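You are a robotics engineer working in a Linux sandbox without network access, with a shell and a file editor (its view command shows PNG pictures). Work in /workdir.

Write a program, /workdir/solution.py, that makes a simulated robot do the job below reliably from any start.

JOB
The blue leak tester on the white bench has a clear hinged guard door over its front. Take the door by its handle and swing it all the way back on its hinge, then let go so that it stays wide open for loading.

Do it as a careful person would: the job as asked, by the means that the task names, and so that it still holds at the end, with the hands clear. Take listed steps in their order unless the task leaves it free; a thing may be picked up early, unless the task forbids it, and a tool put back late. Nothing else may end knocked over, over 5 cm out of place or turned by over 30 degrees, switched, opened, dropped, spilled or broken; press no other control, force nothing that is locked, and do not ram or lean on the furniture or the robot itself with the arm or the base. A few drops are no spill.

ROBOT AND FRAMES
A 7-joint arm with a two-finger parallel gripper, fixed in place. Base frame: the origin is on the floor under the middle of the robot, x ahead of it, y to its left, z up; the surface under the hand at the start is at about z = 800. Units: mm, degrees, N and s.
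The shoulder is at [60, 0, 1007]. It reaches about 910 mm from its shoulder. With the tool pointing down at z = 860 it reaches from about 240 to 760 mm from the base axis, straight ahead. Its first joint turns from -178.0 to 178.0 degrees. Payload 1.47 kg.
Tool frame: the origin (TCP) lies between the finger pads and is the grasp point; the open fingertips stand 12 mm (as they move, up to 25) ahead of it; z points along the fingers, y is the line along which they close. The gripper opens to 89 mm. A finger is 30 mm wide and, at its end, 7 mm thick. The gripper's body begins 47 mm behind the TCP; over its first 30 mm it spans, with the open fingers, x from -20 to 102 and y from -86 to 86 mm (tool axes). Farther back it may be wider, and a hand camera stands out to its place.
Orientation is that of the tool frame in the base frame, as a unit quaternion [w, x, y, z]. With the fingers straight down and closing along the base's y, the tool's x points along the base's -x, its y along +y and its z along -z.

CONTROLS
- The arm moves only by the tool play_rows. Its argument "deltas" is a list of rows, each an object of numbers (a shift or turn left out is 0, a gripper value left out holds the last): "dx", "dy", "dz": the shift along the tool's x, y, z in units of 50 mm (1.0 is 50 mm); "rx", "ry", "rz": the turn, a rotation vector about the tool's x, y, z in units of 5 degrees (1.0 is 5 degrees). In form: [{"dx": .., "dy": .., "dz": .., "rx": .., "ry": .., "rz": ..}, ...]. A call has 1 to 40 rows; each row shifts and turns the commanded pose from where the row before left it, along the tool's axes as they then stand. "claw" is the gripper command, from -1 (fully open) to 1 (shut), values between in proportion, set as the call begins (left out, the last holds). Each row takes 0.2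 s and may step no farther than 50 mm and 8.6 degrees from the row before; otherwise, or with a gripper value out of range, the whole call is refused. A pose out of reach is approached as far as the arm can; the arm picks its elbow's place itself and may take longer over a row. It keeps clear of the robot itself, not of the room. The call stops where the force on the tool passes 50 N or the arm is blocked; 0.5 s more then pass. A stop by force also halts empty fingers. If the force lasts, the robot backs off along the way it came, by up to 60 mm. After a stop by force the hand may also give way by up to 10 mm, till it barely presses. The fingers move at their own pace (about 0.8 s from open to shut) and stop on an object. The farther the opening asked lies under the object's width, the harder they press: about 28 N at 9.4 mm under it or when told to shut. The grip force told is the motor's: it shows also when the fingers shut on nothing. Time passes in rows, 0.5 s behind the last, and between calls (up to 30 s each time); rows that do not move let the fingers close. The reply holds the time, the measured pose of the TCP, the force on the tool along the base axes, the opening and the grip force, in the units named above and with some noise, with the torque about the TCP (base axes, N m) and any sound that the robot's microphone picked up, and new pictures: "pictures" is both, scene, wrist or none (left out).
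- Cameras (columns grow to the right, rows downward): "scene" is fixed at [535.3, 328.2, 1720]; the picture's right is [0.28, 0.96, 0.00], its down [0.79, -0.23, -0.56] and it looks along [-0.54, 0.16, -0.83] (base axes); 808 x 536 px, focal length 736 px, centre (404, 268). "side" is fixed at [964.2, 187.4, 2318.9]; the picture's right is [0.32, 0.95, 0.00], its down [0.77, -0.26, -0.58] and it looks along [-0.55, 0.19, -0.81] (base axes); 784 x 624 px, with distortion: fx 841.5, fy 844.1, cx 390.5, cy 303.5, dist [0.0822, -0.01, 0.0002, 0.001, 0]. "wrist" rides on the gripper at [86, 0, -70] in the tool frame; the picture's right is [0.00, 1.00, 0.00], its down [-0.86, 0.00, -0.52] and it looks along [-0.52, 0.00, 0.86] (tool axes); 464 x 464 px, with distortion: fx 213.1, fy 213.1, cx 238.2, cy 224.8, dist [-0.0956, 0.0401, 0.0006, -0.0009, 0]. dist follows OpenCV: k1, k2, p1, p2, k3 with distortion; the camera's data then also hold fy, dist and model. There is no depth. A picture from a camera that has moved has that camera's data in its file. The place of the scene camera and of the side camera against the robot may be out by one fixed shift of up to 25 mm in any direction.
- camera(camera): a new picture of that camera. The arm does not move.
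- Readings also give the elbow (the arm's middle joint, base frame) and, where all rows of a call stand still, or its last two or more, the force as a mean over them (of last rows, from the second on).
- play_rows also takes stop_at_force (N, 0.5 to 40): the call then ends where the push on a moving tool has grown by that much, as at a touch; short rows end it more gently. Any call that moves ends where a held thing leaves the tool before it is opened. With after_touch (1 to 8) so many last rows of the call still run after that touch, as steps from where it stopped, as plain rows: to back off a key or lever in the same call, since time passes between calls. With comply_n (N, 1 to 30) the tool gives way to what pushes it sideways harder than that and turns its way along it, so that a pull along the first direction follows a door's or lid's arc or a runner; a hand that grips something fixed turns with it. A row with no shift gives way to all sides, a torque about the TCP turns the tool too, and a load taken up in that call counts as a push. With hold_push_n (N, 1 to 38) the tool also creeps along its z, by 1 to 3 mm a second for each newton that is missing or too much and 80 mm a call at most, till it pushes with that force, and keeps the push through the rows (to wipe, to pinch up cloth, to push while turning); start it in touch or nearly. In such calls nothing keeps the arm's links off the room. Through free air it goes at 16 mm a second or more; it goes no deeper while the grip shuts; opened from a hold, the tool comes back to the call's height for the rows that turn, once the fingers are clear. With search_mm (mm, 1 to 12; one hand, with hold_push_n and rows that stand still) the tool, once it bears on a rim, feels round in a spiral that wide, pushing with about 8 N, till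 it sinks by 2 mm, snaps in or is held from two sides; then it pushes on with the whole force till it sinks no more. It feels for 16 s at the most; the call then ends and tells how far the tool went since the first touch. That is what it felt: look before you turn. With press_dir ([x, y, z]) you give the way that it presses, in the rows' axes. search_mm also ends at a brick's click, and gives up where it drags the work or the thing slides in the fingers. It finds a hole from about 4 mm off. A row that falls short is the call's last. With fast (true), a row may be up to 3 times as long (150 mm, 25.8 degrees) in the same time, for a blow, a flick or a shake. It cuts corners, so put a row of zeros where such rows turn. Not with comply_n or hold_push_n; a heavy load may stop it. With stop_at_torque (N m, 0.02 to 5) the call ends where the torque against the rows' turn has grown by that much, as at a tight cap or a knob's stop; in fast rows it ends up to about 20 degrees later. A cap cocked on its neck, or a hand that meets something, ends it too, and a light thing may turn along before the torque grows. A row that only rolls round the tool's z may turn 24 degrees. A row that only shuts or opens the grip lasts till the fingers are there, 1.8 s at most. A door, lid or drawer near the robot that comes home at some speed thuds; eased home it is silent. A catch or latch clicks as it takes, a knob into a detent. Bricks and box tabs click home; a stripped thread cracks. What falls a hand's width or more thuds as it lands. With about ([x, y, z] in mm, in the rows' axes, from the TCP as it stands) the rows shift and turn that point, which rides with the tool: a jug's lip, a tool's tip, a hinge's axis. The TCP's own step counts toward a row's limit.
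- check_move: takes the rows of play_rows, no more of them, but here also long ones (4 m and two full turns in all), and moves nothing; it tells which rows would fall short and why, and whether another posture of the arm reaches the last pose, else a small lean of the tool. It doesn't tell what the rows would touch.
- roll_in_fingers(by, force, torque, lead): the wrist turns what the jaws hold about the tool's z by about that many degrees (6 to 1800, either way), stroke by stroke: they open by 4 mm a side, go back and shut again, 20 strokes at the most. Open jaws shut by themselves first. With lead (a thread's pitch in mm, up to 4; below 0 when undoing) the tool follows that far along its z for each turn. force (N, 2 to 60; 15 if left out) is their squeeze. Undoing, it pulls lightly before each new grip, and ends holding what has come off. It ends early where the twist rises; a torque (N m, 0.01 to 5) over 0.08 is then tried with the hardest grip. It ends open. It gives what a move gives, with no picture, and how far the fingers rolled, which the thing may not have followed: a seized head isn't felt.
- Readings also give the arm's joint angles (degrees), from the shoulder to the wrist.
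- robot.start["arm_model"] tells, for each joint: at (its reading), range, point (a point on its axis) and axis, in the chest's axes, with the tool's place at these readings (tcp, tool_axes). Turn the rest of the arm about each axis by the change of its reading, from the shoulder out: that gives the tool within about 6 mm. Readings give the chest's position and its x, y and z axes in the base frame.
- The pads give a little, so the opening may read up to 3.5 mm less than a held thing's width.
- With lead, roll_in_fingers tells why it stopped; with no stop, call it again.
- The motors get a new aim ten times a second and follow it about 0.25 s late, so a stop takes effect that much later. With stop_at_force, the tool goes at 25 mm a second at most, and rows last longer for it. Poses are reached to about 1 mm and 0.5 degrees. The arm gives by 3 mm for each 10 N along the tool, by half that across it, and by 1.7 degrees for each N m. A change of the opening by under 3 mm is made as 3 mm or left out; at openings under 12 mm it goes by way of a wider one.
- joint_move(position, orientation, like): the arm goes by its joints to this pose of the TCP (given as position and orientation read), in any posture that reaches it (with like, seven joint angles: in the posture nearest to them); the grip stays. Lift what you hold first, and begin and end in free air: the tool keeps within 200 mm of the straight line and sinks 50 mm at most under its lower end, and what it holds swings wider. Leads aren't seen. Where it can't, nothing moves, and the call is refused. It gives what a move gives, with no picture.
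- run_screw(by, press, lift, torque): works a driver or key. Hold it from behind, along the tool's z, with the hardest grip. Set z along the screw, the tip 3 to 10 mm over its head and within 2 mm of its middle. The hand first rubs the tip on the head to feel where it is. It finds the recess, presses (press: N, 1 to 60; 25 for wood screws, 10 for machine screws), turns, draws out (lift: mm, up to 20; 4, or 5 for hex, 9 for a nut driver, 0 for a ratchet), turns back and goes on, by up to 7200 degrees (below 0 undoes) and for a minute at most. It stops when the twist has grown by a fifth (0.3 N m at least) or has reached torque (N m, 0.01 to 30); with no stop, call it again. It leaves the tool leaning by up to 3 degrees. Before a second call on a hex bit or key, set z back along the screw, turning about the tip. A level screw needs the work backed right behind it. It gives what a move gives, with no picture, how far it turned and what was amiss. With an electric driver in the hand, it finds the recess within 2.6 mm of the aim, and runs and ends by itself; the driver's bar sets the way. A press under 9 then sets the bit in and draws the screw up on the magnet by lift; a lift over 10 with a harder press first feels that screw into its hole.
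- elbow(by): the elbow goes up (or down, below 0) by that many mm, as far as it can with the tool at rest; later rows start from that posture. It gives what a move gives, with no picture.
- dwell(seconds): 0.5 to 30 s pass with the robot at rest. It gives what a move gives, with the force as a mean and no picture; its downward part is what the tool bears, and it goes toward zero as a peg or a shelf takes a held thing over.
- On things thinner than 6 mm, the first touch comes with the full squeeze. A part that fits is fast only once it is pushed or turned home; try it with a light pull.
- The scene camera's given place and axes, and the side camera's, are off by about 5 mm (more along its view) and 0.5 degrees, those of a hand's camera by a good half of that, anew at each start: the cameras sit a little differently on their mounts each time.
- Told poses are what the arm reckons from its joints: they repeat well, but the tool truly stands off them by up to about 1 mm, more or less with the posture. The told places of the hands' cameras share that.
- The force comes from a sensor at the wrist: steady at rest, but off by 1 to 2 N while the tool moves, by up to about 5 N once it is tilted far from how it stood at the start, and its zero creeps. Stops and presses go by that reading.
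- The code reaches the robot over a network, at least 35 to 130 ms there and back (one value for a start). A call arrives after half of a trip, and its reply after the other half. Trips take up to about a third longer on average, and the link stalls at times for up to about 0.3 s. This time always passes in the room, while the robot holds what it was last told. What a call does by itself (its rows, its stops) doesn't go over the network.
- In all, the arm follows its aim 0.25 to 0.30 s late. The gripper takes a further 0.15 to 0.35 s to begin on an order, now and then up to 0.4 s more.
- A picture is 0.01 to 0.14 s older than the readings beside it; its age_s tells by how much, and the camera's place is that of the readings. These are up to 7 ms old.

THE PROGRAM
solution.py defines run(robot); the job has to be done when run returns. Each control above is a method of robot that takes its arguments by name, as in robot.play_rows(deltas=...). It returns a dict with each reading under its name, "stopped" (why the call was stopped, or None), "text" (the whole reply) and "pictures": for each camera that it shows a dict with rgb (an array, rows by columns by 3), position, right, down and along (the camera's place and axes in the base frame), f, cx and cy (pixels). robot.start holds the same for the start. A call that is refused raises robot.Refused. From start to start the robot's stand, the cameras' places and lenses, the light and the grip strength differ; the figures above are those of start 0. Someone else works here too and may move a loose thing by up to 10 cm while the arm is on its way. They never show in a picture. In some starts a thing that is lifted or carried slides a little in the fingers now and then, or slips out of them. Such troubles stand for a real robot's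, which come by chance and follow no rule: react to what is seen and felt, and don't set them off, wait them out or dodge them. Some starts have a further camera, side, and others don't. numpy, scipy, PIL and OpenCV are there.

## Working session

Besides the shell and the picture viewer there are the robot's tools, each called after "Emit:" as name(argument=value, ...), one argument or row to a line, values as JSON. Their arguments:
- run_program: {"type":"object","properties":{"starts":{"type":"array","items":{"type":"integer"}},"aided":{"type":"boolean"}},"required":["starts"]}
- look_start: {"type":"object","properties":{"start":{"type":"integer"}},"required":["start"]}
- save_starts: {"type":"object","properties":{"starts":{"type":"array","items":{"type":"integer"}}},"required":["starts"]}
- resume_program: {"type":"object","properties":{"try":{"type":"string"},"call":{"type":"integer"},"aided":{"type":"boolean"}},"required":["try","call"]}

Start 0 reads:
clock: 0.0
position: [-91.2, 380.9, 1210.8]
orientation: [0.0, 0.0, 1.0, 0.0]
force: [0.0, 0.0, 0.0]
moment: [0.0, 0.0, 0.0]
gripper_width: 88.8
grasp_force: 0.0
joint angles: [110.6, -6.7, 0.9, 83.5, 0.1, 103.2, -68.4]
elbow: [53.2, 17.0, 1303.9]
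chest position: [-0.0, 0.0, 1007.0]
chest axes: [[1.0, 0.0, 0.0], [0.0, 1.0, 0.0], [0.0, 0.0, 1.0]]
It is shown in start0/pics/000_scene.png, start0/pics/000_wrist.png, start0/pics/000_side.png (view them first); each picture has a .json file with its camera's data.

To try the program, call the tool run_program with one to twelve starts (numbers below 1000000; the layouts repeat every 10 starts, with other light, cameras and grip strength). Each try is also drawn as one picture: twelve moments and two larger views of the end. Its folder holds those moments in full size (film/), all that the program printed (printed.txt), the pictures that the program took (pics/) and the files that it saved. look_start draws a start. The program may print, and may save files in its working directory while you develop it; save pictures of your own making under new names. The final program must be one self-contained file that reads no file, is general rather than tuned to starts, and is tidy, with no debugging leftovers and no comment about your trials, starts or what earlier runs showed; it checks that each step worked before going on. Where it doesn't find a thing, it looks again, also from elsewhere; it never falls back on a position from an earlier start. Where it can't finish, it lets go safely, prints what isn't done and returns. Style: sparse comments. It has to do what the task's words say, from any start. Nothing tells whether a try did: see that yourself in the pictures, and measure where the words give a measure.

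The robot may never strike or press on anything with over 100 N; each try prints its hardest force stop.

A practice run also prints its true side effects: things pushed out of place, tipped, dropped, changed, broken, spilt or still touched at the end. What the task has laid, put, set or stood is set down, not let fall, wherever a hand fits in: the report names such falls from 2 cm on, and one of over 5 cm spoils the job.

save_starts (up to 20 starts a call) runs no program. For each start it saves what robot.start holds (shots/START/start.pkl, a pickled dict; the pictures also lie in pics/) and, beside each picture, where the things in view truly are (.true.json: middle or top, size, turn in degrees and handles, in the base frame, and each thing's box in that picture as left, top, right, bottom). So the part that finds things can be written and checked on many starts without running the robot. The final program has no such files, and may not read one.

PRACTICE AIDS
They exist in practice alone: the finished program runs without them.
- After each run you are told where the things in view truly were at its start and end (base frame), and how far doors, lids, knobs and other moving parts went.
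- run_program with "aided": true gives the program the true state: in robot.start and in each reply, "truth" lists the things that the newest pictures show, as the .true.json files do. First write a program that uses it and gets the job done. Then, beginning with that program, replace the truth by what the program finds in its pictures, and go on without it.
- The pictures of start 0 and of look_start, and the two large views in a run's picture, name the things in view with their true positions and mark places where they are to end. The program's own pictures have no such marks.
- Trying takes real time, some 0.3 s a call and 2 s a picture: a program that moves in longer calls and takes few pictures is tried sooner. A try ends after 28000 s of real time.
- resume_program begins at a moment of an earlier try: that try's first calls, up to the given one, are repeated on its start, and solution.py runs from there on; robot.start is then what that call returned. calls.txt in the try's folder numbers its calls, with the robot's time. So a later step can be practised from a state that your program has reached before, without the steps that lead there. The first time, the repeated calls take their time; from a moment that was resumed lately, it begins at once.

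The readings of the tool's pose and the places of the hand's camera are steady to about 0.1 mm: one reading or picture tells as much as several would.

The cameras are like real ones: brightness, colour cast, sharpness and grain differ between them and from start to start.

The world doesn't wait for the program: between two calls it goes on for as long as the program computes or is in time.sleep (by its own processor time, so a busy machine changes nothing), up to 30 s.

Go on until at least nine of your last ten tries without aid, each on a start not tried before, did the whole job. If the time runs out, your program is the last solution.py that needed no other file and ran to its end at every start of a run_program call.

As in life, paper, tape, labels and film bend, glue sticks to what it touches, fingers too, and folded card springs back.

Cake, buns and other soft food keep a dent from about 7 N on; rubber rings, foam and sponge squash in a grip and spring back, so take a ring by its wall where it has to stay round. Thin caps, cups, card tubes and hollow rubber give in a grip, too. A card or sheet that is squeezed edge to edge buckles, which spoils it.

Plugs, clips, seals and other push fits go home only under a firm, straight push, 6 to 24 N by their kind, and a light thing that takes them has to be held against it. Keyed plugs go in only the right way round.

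```bash
cd /workdir; ls -laR . | head -50; cat start0/pics/*.json
```

```text
.:
total 16
drwxr-xr-x  4 agent agent 4096 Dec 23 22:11 .
drwxr-xr-x 22 root  root  4096 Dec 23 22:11 ..
drwxr-xr-x  2 agent agent 4096 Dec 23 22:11 pics
drwxr-xr-x  3 agent agent 4096 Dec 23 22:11 start0

./pics:
total 8
drwxr-xr-x 2 agent agent 4096 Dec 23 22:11 .
drwxr-xr-x 4 agent agent 4096 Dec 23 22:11 ..

./start0:
total 12
drwxr-xr-x 3 agent agent 4096 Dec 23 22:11 .
drwxr-xr-x 4 agent agent 4096 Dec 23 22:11 ..
drwxr-xr-x 2 agent agent 4096 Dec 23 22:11 pics

./start0/pics:
total 1600
drwxr-xr-x 2 agent agent   4096 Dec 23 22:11 .
drwxr-xr-x 3 agent agent   4096 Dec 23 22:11 ..
-rw-r--r-- 1 agent agent    193 Jan  1  1970 000_scene.json
-rw-r--r-- 1 agent agent 641778 Jan  1  1970 000_scene.png
-rw-r--r-- 1 agent agent    268 Jan  1  1970 000_side.json
-rw-r--r-- 1 agent agent 716644 Jan  1  1970 000_side.png
-rw-r--r-- 1 agent agent    264 Jan  1  1970 000_wrist.json
-rw-r--r-- 1 agent agent 254606 Jan  1  1970 000_wrist.png
{"position": [535.3, 328.2, 1720.0], "right": [0.2767, 0.961, 0.0], "down": [0.794, -0.2286, -0.5632], "along": [-0.5412, 0.1558, -0.8263], "f": 736.3, "cx": 404.0, "cy": 268.0, "age_s": 0.092}{"position": [964.2, 187.4, 2318.9], "right": [0.3246, 0.9458, 0.0], "down": [0.7672, -0.2633, -0.5849], "along": [-0.5532, 0.1898, -0.8111], "f": 841.5, "cx": 390.5, "cy": 303.5, "fy": 844.1, "dist": [0.0822, -0.01, 0.0002, 0.001, 0], "model": "radial", "age_s": 0.1}{"position": [-177.7, 380.2, 1281.1], "right": [0.0, 1.0, 0.0001], "down": [0.8556, -0.0, 0.5176], "along": [0.5176, 0.0, -0.8556], "f": 213.1, "cx": 238.2, "cy": 224.8, "fy": 213.1, "dist": [-0.0956, 0.0401, 0.0006, -0.0009, 0], "model": "radial", "age_s": 0.039}
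```

View /workdir/start0/pics/000_scene.png

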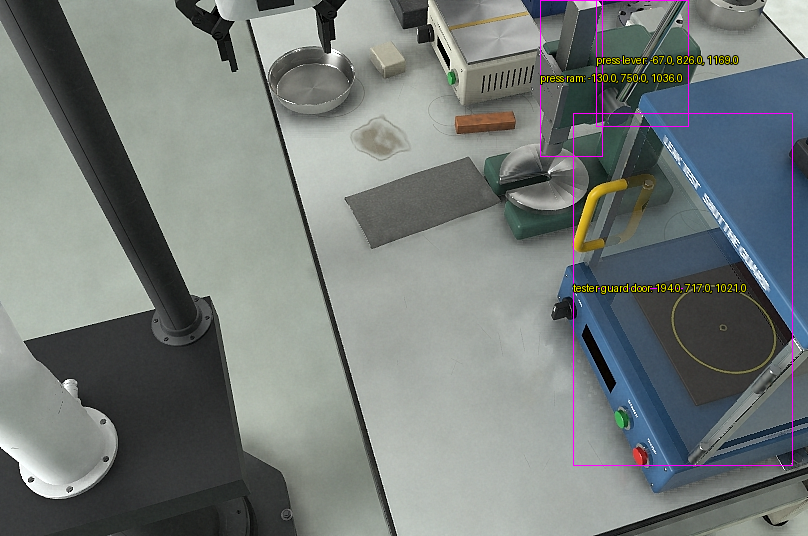

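View /workdir/start0/pics/000_wrist.png

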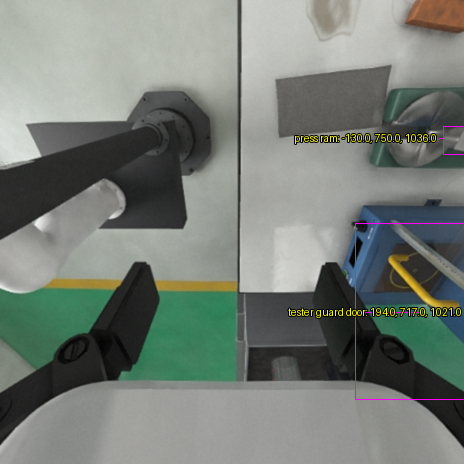

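View /workdir/start0/pics/000_side.png

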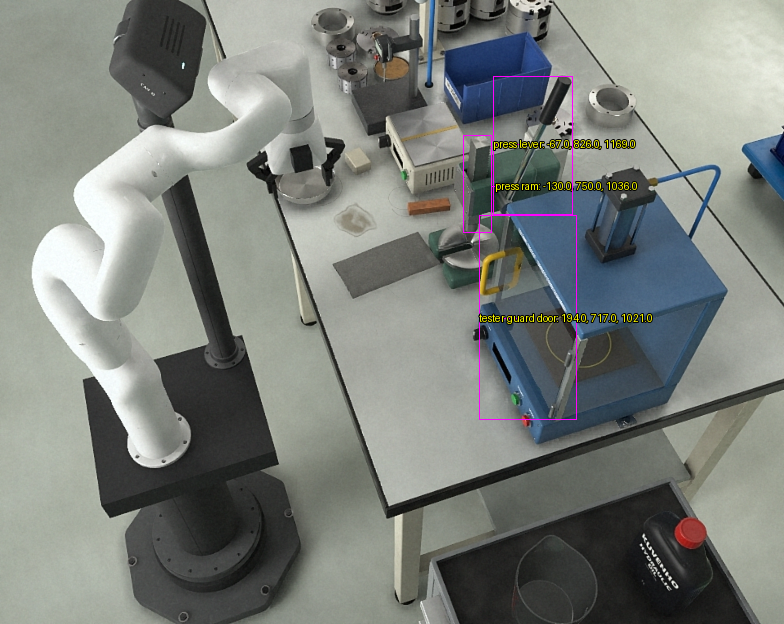

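Emit:
save_starts(
  starts=[0,1,2,3,4,5,6,7,8,9,10,11,12,13,14,15,16,17,18,19],
)

```text
shots/0: start.pkl, pics/000_scene.true.json, pics/000_wrist.true.json, pics/000_side.true.json
shots/1: start.pkl, pics/000_scene.true.json, pics/000_wrist.true.json, pics/000_side.true.json
shots/2: start.pkl, pics/000_scene.true.json, pics/000_wrist.true.json, pics/000_side.true.json
shots/3: start.pkl, pics/000_scene.true.json, pics/000_wrist.true.json, pics/000_side.true.json
shots/4: start.pkl, pics/000_scene.true.json, pics/000_wrist.true.json, pics/000_side.true.json
shots/5: start.pkl, pics/000_scene.true.json, pics/000_wrist.true.json, pics/000_side.true.json
shots/6: start.pkl, pics/000_scene.true.json, pics/000_wrist.true.json, pics/000_side.true.json
shots/7: start.pkl, pics/000_scene.true.json, pics/000_wrist.true.json, pics/000_side.true.json
shots/8: start.pkl, pics/000_scene.true.json, pics/000_wrist.true.json, pics/000_side.true.json
shots/9: start.pkl, pics/000_scene.true.json, pics/000_wrist.true.json, pics/000_side.true.json
shots/10: start.pkl, pics/000_scene.true.json, pics/000_wrist.true.json, pics/000_side.true.json
shots/11: start.pkl, pics/000_scene.true.json, pics/000_wrist.true.json, pics/000_side.true.json
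shots/12: start.pkl, pics/000_scene.true.json, pics/000_wrist.true.json, pics/000_side.true.json
shots/13: start.pkl, pics/000_scene.true.json, pics/000_wrist.true.json, pics/000_side.true.json
shots/14: start.pkl, pics/000_scene.true.json, pics/000_wrist.true.json, pics/000_side.true.json
shots/15: start.pkl, pics/000_scene.true.json, pics/000_wrist.true.json, pics/000_side.true.json
shots/16: start.pkl, pics/000_scene.true.json, pics/000_wrist.true.json, pics/000_side.true.json
shots/17: start.pkl, pics/000_scene.true.json, pics/000_wrist.true.json, pics/000_side.true.json
shots/18: start.pkl, pics/000_scene.true.json, pics/000_wrist.true.json, pics/000_side.true.json
shots/19: start.pkl, pics/000_scene.true.json, pics/000_wrist.true.json, pics/000_side.true.json
```

```bash
cd /workdir; ls shots/0 shots/0/pics; cat shots/0/pics/000_scene.true.json; echo; python3 -c "
import pickle,numpy as np
s=pickle.load(open('shots/0/start.pkl','rb'))
for k,v in s.items():
    if k=='pictures':
        for c,p in v.items(): print(c,{a:(b if a!='rgb' else b.shape) for a,b in p.items()})
    else: print(k,v)
"; nproc; python3 -c "import cv2,scipy,numpy;print(cv2.__version__,scipy.__version__,numpy.__version__)"; pip list 2>/dev/null
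```

```text
shots/0:
pics
start.pkl

shots/0/pics:
000_scene.json
000_scene.png
000_scene.true.json
000_side.json
000_side.png
000_side.true.json
000_wrist.json
000_wrist.png
000_wrist.true.json
{"time_s": 0.0, "things": [{"name": "tester guard door", "centre": [194.0, 717.0, 1021.0], "handles": [[85.0, 681.0, 1025.0]], "moves": "turns", "axis": [0.0, 0.0, 1.0], "pivot": [348.0, 715.0, 800.0], "now": 0.0, "shut_open": [0.0, 115.0], "box": [573, 113, 792, 465]}, {"name": "press ram", "centre": [-130.0, 750.0, 1036.0], "moves": "slides", "axis": [0.0, 0.0, -1.0], "now": 0.0, "shut_open": [0.0, 44.0], "box": [540, 0, 602, 156]}, {"name": "press lever", "centre": [-67.0, 826.0, 1169.0], "handles": [[-66.0, 858.0, 1286.0]], "moves": "turns", "axis": [1.0, 0.0, 0.0], "pivot": [-88.0, 790.0, 1035.0], "now": 0.0, "shut_open": [0.0, 120.0], "box": [596, 0, 688, 126]}]}
stopped None
text clock: 0.0
position: [-91.2, 380.9, 1210.8]
orientation: [0.0, 0.0, 1.0, 0.0]
force: [0.0, 0.0, 0.0]
moment: [0.0, 0.0, 0.0]
gripper_width: 88.8
grasp_force: 0.0
joint angles: [110.6, -6.7, 0.9, 83.5, 0.1, 103.2, -68.4]
elbow: [53.2, 17.0, 1303.9]
chest position: [-0.0, 0.0, 1007.0]
chest axes: [[1.0, 0.0, 0.0], [0.0, 1.0, 0.0], [0.0, 0.0, 1.0]]
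clock 0.0
position [-91.2, 380.9, 1210.8]
orientation [0.0, 0.0, 1.0, 0.0]
force [0.0, 0.0, 0.0]
moment [0.0, 0.0, 0.0]
gripper_width 88.8
grasp_force 0.0
joint angles [110.6, -6.7, 0.9, 83.5, 0.1, 103.2, -68.4]
elbow [53.2, 17.0, 1303.9]
chest position [-0.0, 0.0, 1007.0]
chest axes [[1.0, 0.0, 0.0], [0.0, 1.0, 0.0], [0.0, 0.0, 1.0]]
scene {'position': array([ 535.3,  328.2, 1720. ]), 'right': array([0.2767, 0.961 , 0.    ]), 'down': array([ 0.794 , -0.2286, -0.5632]), 'along': array([-0.5412,  0.1558, -0.8263]), 'f': 736.3, 'cx': 404.0, 'cy': 268.0, 'age_s': 0.092, 'rgb': (536, 808, 3)}
wrist {'position': array([-177.7,  380.2, 1281.1]), 'right': array([0.e+00, 1.e+00, 1.e-04]), 'down': array([ 0.8556, -0.    ,  0.5176]), 'along': array([ 0.5176,  0.    , -0.8556]), 'f': 213.1, 'cx': 238.2, 'cy': 224.8, 'fy': 213.1, 'dist': array([-0.0956,  0.0401,  0.0006, -0.0009,  0.    ]), 'model': 'radial', 'age_s': 0.039, 'rgb': (464, 464, 3)}
side {'position': array([ 964.2,  187.4, 2318.9]), 'right': array([0.3246, 0.9458, 0.    ]), 'down': array([ 0.7672, -0.2633, -0.5849]), 'along': array([-0.5532,  0.1898, -0.8111]), 'f': 841.5, 'cx': 390.5, 'cy': 303.5, 'fy': 844.1, 'dist': array([ 0.0822, -0.01  ,  0.0002,  0.001 ,  0.    ]), 'model': 'radial', 'age_s': 0.1, 'rgb': (624, 784, 3)}
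arm_model {'at': [110.6, -6.69, 0.94, 83.52, 0.1, 103.17, -68.44], 'range': [[-175.0, 175.0], [-116.0, 118.0], [-175.0, 175.0], [-3.0, 181.0], [-175.0, 175.0], [-95.0, 178.0], [-175.0, 175.0]], 'point': [[60.0, 0.0, 0.0], [60.0, 0.0, 0.0], [72.0, -31.9, 291.0], [52.9, 16.6, 297.1], [-63.3, 310.2, 450.6], [-63.3, 310.2, 450.6], [-91.3, 380.9, 353.6]], 'axis': [[0.0, 0.0, 1.0], [-0.936, -0.3519, 0.0], [0.041, -0.109, 0.9932], [-0.9302, -0.3671, -0.0019], [-0.3578, 0.9056, 0.2278], [-0.93, -0.3674, -0.0002], [0.0001, 0.0001, -1.0]], 'slides': [False, False, False, False, False, False, False], 'tcp': [-91.2, 380.9, 203.8], 'tool_axes': [[-1.0, 0.0001, -0.0001], [0.0001, 1.0, 0.0001], [0.0001, 0.0001, -1.0]]}
2
4.12.0 1.16.1 2.3.5
```

```bash
cd /workdir; python3 -c "
import pickle,numpy as np,json,glob
from PIL import Image
for i in range(20):
    s=pickle.load(open(f'shots/{i}/start.pkl','rb'))
    print(i,s['position'],s['orientation'],list(s['pictures']),s['chest_position'] if 'chest_position' in s else '')
    for c,p in s['pictures'].items(): print('   ',c,p['position'],p['along'],p['f'],p['rgb'].shape)
    t=json.load(open(f'shots/{i}/pics/000_scene.true.json'))
    print('   ',[x for x in (t if isinstance(t,list) else t.get('things',t)) if 'door' in str(x)])
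"
```

```text
0 [-91.2, 380.9, 1210.8] [0.0, 0.0, 1.0, 0.0] ['scene', 'wrist', 'side'] 
    scene [ 535.3  328.2 1720. ] [-0.5412  0.1558 -0.8263] 736.3 (536, 808, 3)
    wrist [-177.7  380.2 1281.1] [ 0.5176  0.     -0.8556] 213.1 (464, 464, 3)
    side [ 964.2  187.4 2318.9] [-0.5532  0.1898 -0.8111] 841.5 (624, 784, 3)
    [{'name': 'tester guard door', 'centre': [194.0, 717.0, 1021.0], 'handles': [[85.0, 681.0, 1025.0]], 'moves': 'turns', 'axis': [0.0, 0.0, 1.0], 'pivot': [348.0, 715.0, 800.0], 'now': 0.0, 'shut_open': [0.0, 115.0], 'box': [573, 113, 792, 465]}]
1 [-163.6, 355.7, 1209.6] [-0.001, 0.002, 1.0, -0.001] ['scene', 'wrist', 'side'] 
    scene [ 632.2  304.9 1568.5] [-0.7435  0.2525 -0.6193] 736.3 (536, 808, 3)
    wrist [-249.8  356.2 1280. ] [ 0.5157 -0.0024 -0.8568] 213.1 (464, 464, 3)
    side [-390.9  490.9 1730.6] [ 0.6957  0.0374 -0.7173] 841.5 (624, 784, 3)
    [{'name': 'tester guard door', 'centre': [144.0, 767.0, 1021.0], 'handles': [[35.0, 731.0, 1025.0]], 'moves': 'turns', 'axis': [0.0, 0.0, 1.0], 'pivot': [298.0, 765.0, 800.0], 'now': 0.0, 'shut_open': [0.0, 115.0], 'box': [574, 128, 804, 479]}]
2 [304.4, 348.7, 1177.1] [0.0, 0.0, 1.0, 0.0] ['scene', 'wrist', 'side'] 
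    scene [-353.9  549.7 1635.9] [ 0.698  -0.1758 -0.6942] 736.3 (536, 808, 3)
    wrist [ 218.7  348.5 1247.4] [ 5.156e-01 -5.000e-04 -8.568e-01] 213.1 (464, 464, 3)
    side [ 596.2  468.2 1680.9] [-0.6349 -0.1082 -0.765 ] 811.1 (624, 784, 3)
    [{'name': 'tester guard door', 'centre': [144.0, 667.0, 1021.0], 'handles': [[35.0, 631.0, 1025.0]], 'moves': 'turns', 'axis': [0.0, 0.0, 1.0], 'pivot': [298.0, 665.0, 800.0], 'now': 0.0, 'shut_open': [0.0, 115.0], 'box': [122, 181, 223, 536]}]
3 [267.1, 377.9, 1200.8] [0.0, 0.0, 1.0, 0.0] ['scene', 'wrist', 'side'] 
    scene [-333.6  523.2 1676.1] [ 0.6794 -0.0654 -0.7308] 736.3 (536, 808, 3)
    wrist [ 180.2  377.9 1271.2] [ 5.169e-01 -3.000e-04 -8.560e-01] 213.1 (464, 464, 3)
    side [ 662.1  391.7 1609. ] [-0.7412  0.0484 -0.6695] 841.5 (624, 784, 3)
    [{'name': 'tester guard door', 'centre': [144.0, 717.0, 1021.0], 'handles': [[35.0, 681.0, 1025.0]], 'moves': 'turns', 'axis': [0.0, 0.0, 1.0], 'pivot': [298.0, 715.0, 800.0], 'now': 0.0, 'shut_open': [0.0, 115.0], 'box': [121, 172, 222, 536]}]
4 [283.6, 222.4, 1241.5] [0.0, 0.001, 1.0, 0.0] ['scene', 'wrist', 'side'] 
    scene [-363.6  386.9 1598.8] [ 0.7904  0.1191 -0.6009] 736.3 (536, 808, 3)
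    wrist [ 197.   223.1 1312. ] [ 5.180e-01 -1.000e-04 -8.554e-01] 213.1 (464, 464, 3)
    side [ 786.   553.2 1482.4] [-0.8443 -0.1597 -0.5115] 828.7 (624, 784, 3)
    [{'name': 'tester guard door', 'centre': [194.0, 717.0, 1021.0], 'handles': [[85.0, 681.0, 1025.0]], 'moves': 'turns', 'axis': [0.0, 0.0, 1.0], 'pivot': [348.0, 715.0, 800.0], 'now': 0.0, 'shut_open': [0.0, 115.0], 'box': [78, 172, 241, 535]}]
5 [300.2, 232.7, 1245.8] [0.0, 0.0, 1.0, 0.0] ['scene', 'wrist', 'side'] 
    scene [-336.3  395.  1715.4] [ 0.6766  0.1496 -0.721 ] 736.3 (536, 808, 3)
    wrist [ 213.7  232.9 1316.2] [ 5.177e-01 -3.000e-04 -8.556e-01] 213.1 (464, 464, 3)
    side [ 587.2  213.  1674.5] [-0.6208  0.373  -0.6895] 841.5 (624, 784, 3)
    [{'name': 'tester guard door', 'centre': [144.0, 767.0, 1021.0], 'handles': [[35.0, 731.0, 1025.0]], 'moves': 'turns', 'axis': [0.0, 0.0, 1.0], 'pivot': [298.0, 765.0, 800.0], 'now': 0.0, 'shut_open': [0.0, 115.0], 'box': [97, 166, 259, 496]}]
6 [312.5, 341.4, 1174.8] [0.0, 0.0, 1.0, 0.0] ['scene', 'wrist', 'side'] 
    scene [-451.2  454.6 1529. ] [ 0.8436 -0.0358 -0.5357] 736.3 (536, 808, 3)
    wrist [ 226.   341.4 1244.6] [ 5.168e-01 -1.000e-04 -8.561e-01] 213.1 (464, 464, 3)
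    side [ 571.2  556.5 1688.5] [-0.6021 -0.2133 -0.7694] 799.9 (624, 784, 3)
    [{'name': 'tester guard door', 'centre': [144.0, 667.0, 1021.0], 'handles': [[35.0, 631.0, 1025.0]], 'moves': 'turns', 'axis': [0.0, 0.0, 1.0], 'pivot': [298.0, 665.0, 800.0], 'now': 0.0, 'shut_open': [0.0, 115.0], 'box': [100, 185, 218, 536]}]
7 [212.7, 361.4, 1157.5] [0.001, 0.0, 1.0, 0.0] ['scene', 'wrist', 'side'] 
    scene [-413.6  311.3 1571.1] [ 0.8006  0.2179 -0.5581] 736.3 (536, 808, 3)
    wrist [ 127.2  361.4 1227.4] [ 5.184e-01  2.000e-04 -8.552e-01] 213.1 (464, 464, 3)
    side [1003.6  353.8 1734.3] [-0.8209  0.082  -0.5652] 841.5 (624, 784, 3)
    [{'name': 'tester guard door', 'centre': [144.0, 717.0, 1021.0], 'handles': [[35.0, 681.0, 1025.0]], 'moves': 'turns', 'axis': [0.0, 0.0, 1.0], 'pivot': [298.0, 715.0, 800.0], 'now': 0.0, 'shut_open': [0.0, 115.0], 'box': [78, 172, 259, 509]}]
8 [306.1, 244.4, 1244.1] [0.0, -0.001, 1.0, 0.0] ['scene', 'wrist', 'side'] 
    scene [-359.9  538.8 1603.8] [ 0.772  -0.0833 -0.6302] 736.3 (536, 808, 3)
    wrist [ 219.5  244.7 1314.3] [ 5.176e-01 -6.000e-04 -8.557e-01] 213.1 (464, 464, 3)
    side [ 951.1  667.9 1829.2] [-0.7226 -0.2048 -0.6602] 841.5 (624, 784, 3)
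    [{'name': 'tester guard door', 'centre': [194.0, 717.0, 1021.0], 'handles': [[85.0, 681.0, 1025.0]], 'moves': 'turns', 'axis': [0.0, 0.0, 1.0], 'pivot': [348.0, 715.0, 800.0], 'now': 0.0, 'shut_open': [0.0, 115.0], 'box': [122, 187, 219, 536]}]
9 [-68.9, 385.3, 1243.3] [0.0, 0.0, 1.0, 0.0] ['scene', 'wrist', 'side'] 
    scene [ 613.7  322.9 1618.6] [-0.7029  0.2234 -0.6753] 736.3 (536, 808, 3)
    wrist [-156.   385.5 1313.2] [ 0.518   0.0009 -0.8554] 213.1 (464, 464, 3)
    side [-289.7  661.1 1722.2] [ 0.5891 -0.1815 -0.7874] 841.5 (624, 784, 3)
    [{'name': 'tester guard door', 'centre': [144.0, 767.0, 1021.0], 'handles': [[35.0, 731.0, 1025.0]], 'moves': 'turns', 'axis': [0.0, 0.0, 1.0], 'pivot': [298.0, 765.0, 800.0], 'now': 0.0, 'shut_open': [0.0, 115.0], 'box': [567, 119, 793, 469]}]
10 [275.3, 371.9, 1195.2] [-0.001, 0.001, 1.0, -0.001] ['scene', 'wrist', 'side'] 
    scene [-389.2  446.2 1573.3] [ 0.8168  0.0403 -0.5754] 736.3 (536, 808, 3)
    wrist [ 188.7  372.  1265.3] [ 0.5161 -0.001  -0.8565] 213.1 (464, 464, 3)
    side [1419.2  506.7 1895.5] [-0.8492 -0.0386 -0.5267] 841.5 (624, 784, 3)
    [{'name': 'tester guard door', 'centre': [194.0, 717.0, 1021.0], 'handles': [[85.0, 681.0, 1025.0]], 'moves': 'turns', 'axis': [0.0, 0.0, 1.0], 'pivot': [348.0, 715.0, 800.0], 'now': 0.0, 'shut_open': [0.0, 115.0], 'box': [100, 177, 235, 536]}]
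11 [123.9, 386.8, 1232.1] [0.0, 0.001, 1.0, 0.001] ['scene', 'wrist', 'side'] 
    scene [ 740.2  649.3 1483.8] [-0.8329 -0.2228 -0.5066] 736.3 (536, 808, 3)
    wrist [  37.3  386.5 1302.3] [ 0.5176  0.0015 -0.8556] 213.1 (464, 464, 3)
    side [ 492.5    4.5 1485.2] [-0.5409  0.7044 -0.4595] 841.5 (624, 784, 3)
    [{'name': 'tester guard door', 'centre': [144.0, 767.0, 1021.0], 'handles': [[35.0, 731.0, 1025.0]], 'moves': 'turns', 'axis': [0.0, 0.0, 1.0], 'pivot': [298.0, 765.0, 800.0], 'now': 0.0, 'shut_open': [0.0, 115.0], 'box': [632, 203, 739, 536]}]
12 [372.7, 256.9, 1194.6] [0.001, 0.001, 1.0, 0.0] ['scene', 'wrist', 'side'] 
    scene [-308.6  543.8 1652.4] [ 0.6534 -0.1734 -0.7369] 736.3 (536, 808, 3)
    wrist [ 286.8  257.1 1264.5] [ 5.183e-01 -2.000e-04 -8.552e-01] 213.1 (464, 464, 3)
    side [ 663.3  475.6 1653.3] [-0.7036 -0.0841 -0.7056] 841.5 (624, 784, 3)
    [{'name': 'tester guard door', 'centre': [144.0, 667.0, 1021.0], 'handles': [[35.0, 631.0, 1025.0]], 'moves': 'turns', 'axis': [0.0, 0.0, 1.0], 'pivot': [298.0, 665.0, 800.0], 'now': 0.0, 'shut_open': [0.0, 115.0], 'box': [119, 187, 221, 536]}]
13 [402.6, 227.9, 1201.4] [0.0, 0.0, 1.0, 0.0] ['scene', 'wrist', 'side'] 
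    scene [-422.   579.6 1554.5] [ 0.7999 -0.1416 -0.5831] 736.3 (536, 808, 3)
    wrist [ 316.7  227.5 1271.5] [ 0.5171 -0.001  -0.8559] 213.1 (464, 464, 3)
    side [ 798.4  343.8 1556. ] [-0.839   0.1131 -0.5322] 841.5 (624, 784, 3)
    [{'name': 'tester guard door', 'centre': [144.0, 717.0, 1021.0], 'handles': [[35.0, 681.0, 1025.0]], 'moves': 'turns', 'axis': [0.0, 0.0, 1.0], 'pivot': [298.0, 715.0, 800.0], 'now': 0.0, 'shut_open': [0.0, 115.0], 'box': [115, 194, 214, 536]}]
14 [-18.6, 390.9, 1222.7] [0.0, 0.001, 1.0, -0.001] ['scene', 'wrist', 'side'] 
    scene [ 713.   410.5 1582.9] [-0.7585  0.0299 -0.651 ] 736.3 (536, 808, 3)
    wrist [-104.2  391.1 1292.9] [ 0.5169 -0.0023 -0.8561] 213.1 (464, 464, 3)
    side [ 687.6 -175.7 1800.5] [-0.52    0.6048 -0.6031] 841.5 (624, 784, 3)
    [{'name': 'tester guard door', 'centre': [194.0, 717.0, 1021.0], 'handles': [[85.0, 681.0, 1025.0]], 'moves': 'turns', 'axis': [0.0, 0.0, 1.0], 'pivot': [348.0, 715.0, 800.0], 'now': 0.0, 'shut_open': [0.0, 115.0], 'box': [606, 152, 797, 536]}]
15 [11.5, 320.6, 1255.1] [-0.001, 0.0, 1.0, -0.001] ['scene', 'wrist', 'side'] 
    scene [ 618.6  239.1 1584.1] [-0.7081  0.3497 -0.6135] 736.3 (536, 808, 3)
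    wrist [ -74.2  321.1 1325.5] [ 0.5167 -0.001  -0.8561] 213.1 (464, 464, 3)
    side [-418.5  576.8 1584.3] [ 0.7885 -0.0825 -0.6094] 841.5 (624, 784, 3)
    [{'name': 'tester guard door', 'centre': [144.0, 767.0, 1021.0], 'handles': [[35.0, 731.0, 1025.0]], 'moves': 'turns', 'axis': [0.0, 0.0, 1.0], 'pivot': [298.0, 765.0, 800.0], 'now': 0.0, 'shut_open': [0.0, 115.0], 'box': [534, 134, 759, 454]}]
16 [20.0, 391.3, 1182.8] [0.0, 0.001, 1.0, 0.001] ['scene', 'wrist', 'side'] 
    scene [ 547.6  287.2 1702.3] [-0.601   0.1307 -0.7885] 736.3 (536, 808, 3)
    wrist [ -66.7  392.  1253.3] [ 5.166e-01  3.000e-04 -8.562e-01] 213.1 (464, 464, 3)
    side [-497.4  598.8 1977.4] [ 0.6011 -0.1675 -0.7814] 841.5 (624, 784, 3)
    [{'name': 'tester guard door', 'centre': [144.0, 667.0, 1021.0], 'handles': [[35.0, 631.0, 1025.0]], 'moves': 'turns', 'axis': [0.0, 0.0, 1.0], 'pivot': [298.0, 665.0, 800.0], 'now': 0.0, 'shut_open': [0.0, 115.0], 'box': [579, 127, 781, 477]}]
17 [229.6, 451.9, 1157.6] [0.0, 0.0, 1.0, 0.0] ['scene', 'wrist', 'side'] 
    scene [ 665.6  668.1 1561.9] [-0.7322 -0.2988 -0.612 ] 736.3 (536, 808, 3)
    wrist [ 143.6  451.8 1227.7] [ 5.185e-01 -5.000e-04 -8.551e-01] 213.1 (464, 464, 3)
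    side [-480.3  477.3 1500.8] [ 8.536e-01  3.000e-04 -5.210e-01] 841.5 (624, 784, 3)
    [{'name': 'tester guard door', 'centre': [144.0, 717.0, 1021.0], 'handles': [[35.0, 681.0, 1025.0]], 'moves': 'turns', 'axis': [0.0, 0.0, 1.0], 'pivot': [298.0, 715.0, 800.0], 'now': 0.0, 'shut_open': [0.0, 115.0], 'box': [629, 213, 718, 536]}]
18 [187.3, 312.4, 1215.5] [0.0, -0.001, 1.0, 0.0] ['scene', 'wrist', 'side'] 
    scene [ 748.4   79.2 1942.4] [-0.5616  0.3636 -0.7432] 736.3 (536, 808, 3)
    wrist [ 100.2  312.4 1285.8] [ 0.5175  0.002  -0.8557] 213.1 (464, 464, 3)
    side [-223.9  386.1 1725.3] [ 0.6099  0.1201 -0.7834] 803.7 (624, 784, 3)
    [{'name': 'tester guard door', 'centre': [194.0, 717.0, 1021.0], 'handles': [[85.0, 681.0, 1025.0]], 'moves': 'turns', 'axis': [0.0, 0.0, 1.0], 'pivot': [348.0, 715.0, 800.0], 'now': 0.0, 'shut_open': [0.0, 115.0], 'box': [488, 151, 637, 375]}]
19 [21.1, 319.7, 1252.9] [0.0, 0.0, 1.0, 0.0] ['scene', 'wrist', 'side'] 
    scene [ 508.8  706.3 1714.4] [-0.5448 -0.2872 -0.7879] 736.3 (536, 808, 3)
    wrist [ -65.7  319.9 1323.2] [ 5.164e-01  4.000e-04 -8.563e-01] 213.1 (464, 464, 3)
    side [ 616.8  104.2 1994.9] [-0.4957  0.3755 -0.7832] 841.5 (624, 784, 3)
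    [{'name': 'tester guard door', 'centre': [144.0, 767.0, 1021.0], 'handles': [[35.0, 731.0, 1025.0]], 'moves': 'turns', 'axis': [0.0, 0.0, 1.0], 'pivot': [298.0, 765.0, 800.0], 'now': 0.0, 'shut_open': [0.0, 115.0], 'box': [597, 272, 721, 536]}]
```

```bash
cd /workdir; mkdir -p viz; python3 -c "
import pickle,numpy as np,cv2
for cam,sz in (('scene',(485,322)),('side',(470,374)),('wrist',(400,400))):
    ims=[]
    for i in range(20):
        s=pickle.load(open(f'shots/{i}/start.pkl','rb'))
        im=cv2.resize(s['pictures'][cam]['rgb'],sz,interpolation=cv2.INTER_AREA)[:,:,::-1].copy()
        cv2.putText(im,str(i),(5,25),0,0.8,(0,0,255),2)
        ims.append(im)
    cv2.imwrite(f'viz/all_{cam}.png',np.vstack([np.hstack(ims[r*4:r*4+4]) for r in range(5)]))
"
```

```text
(no output)
```

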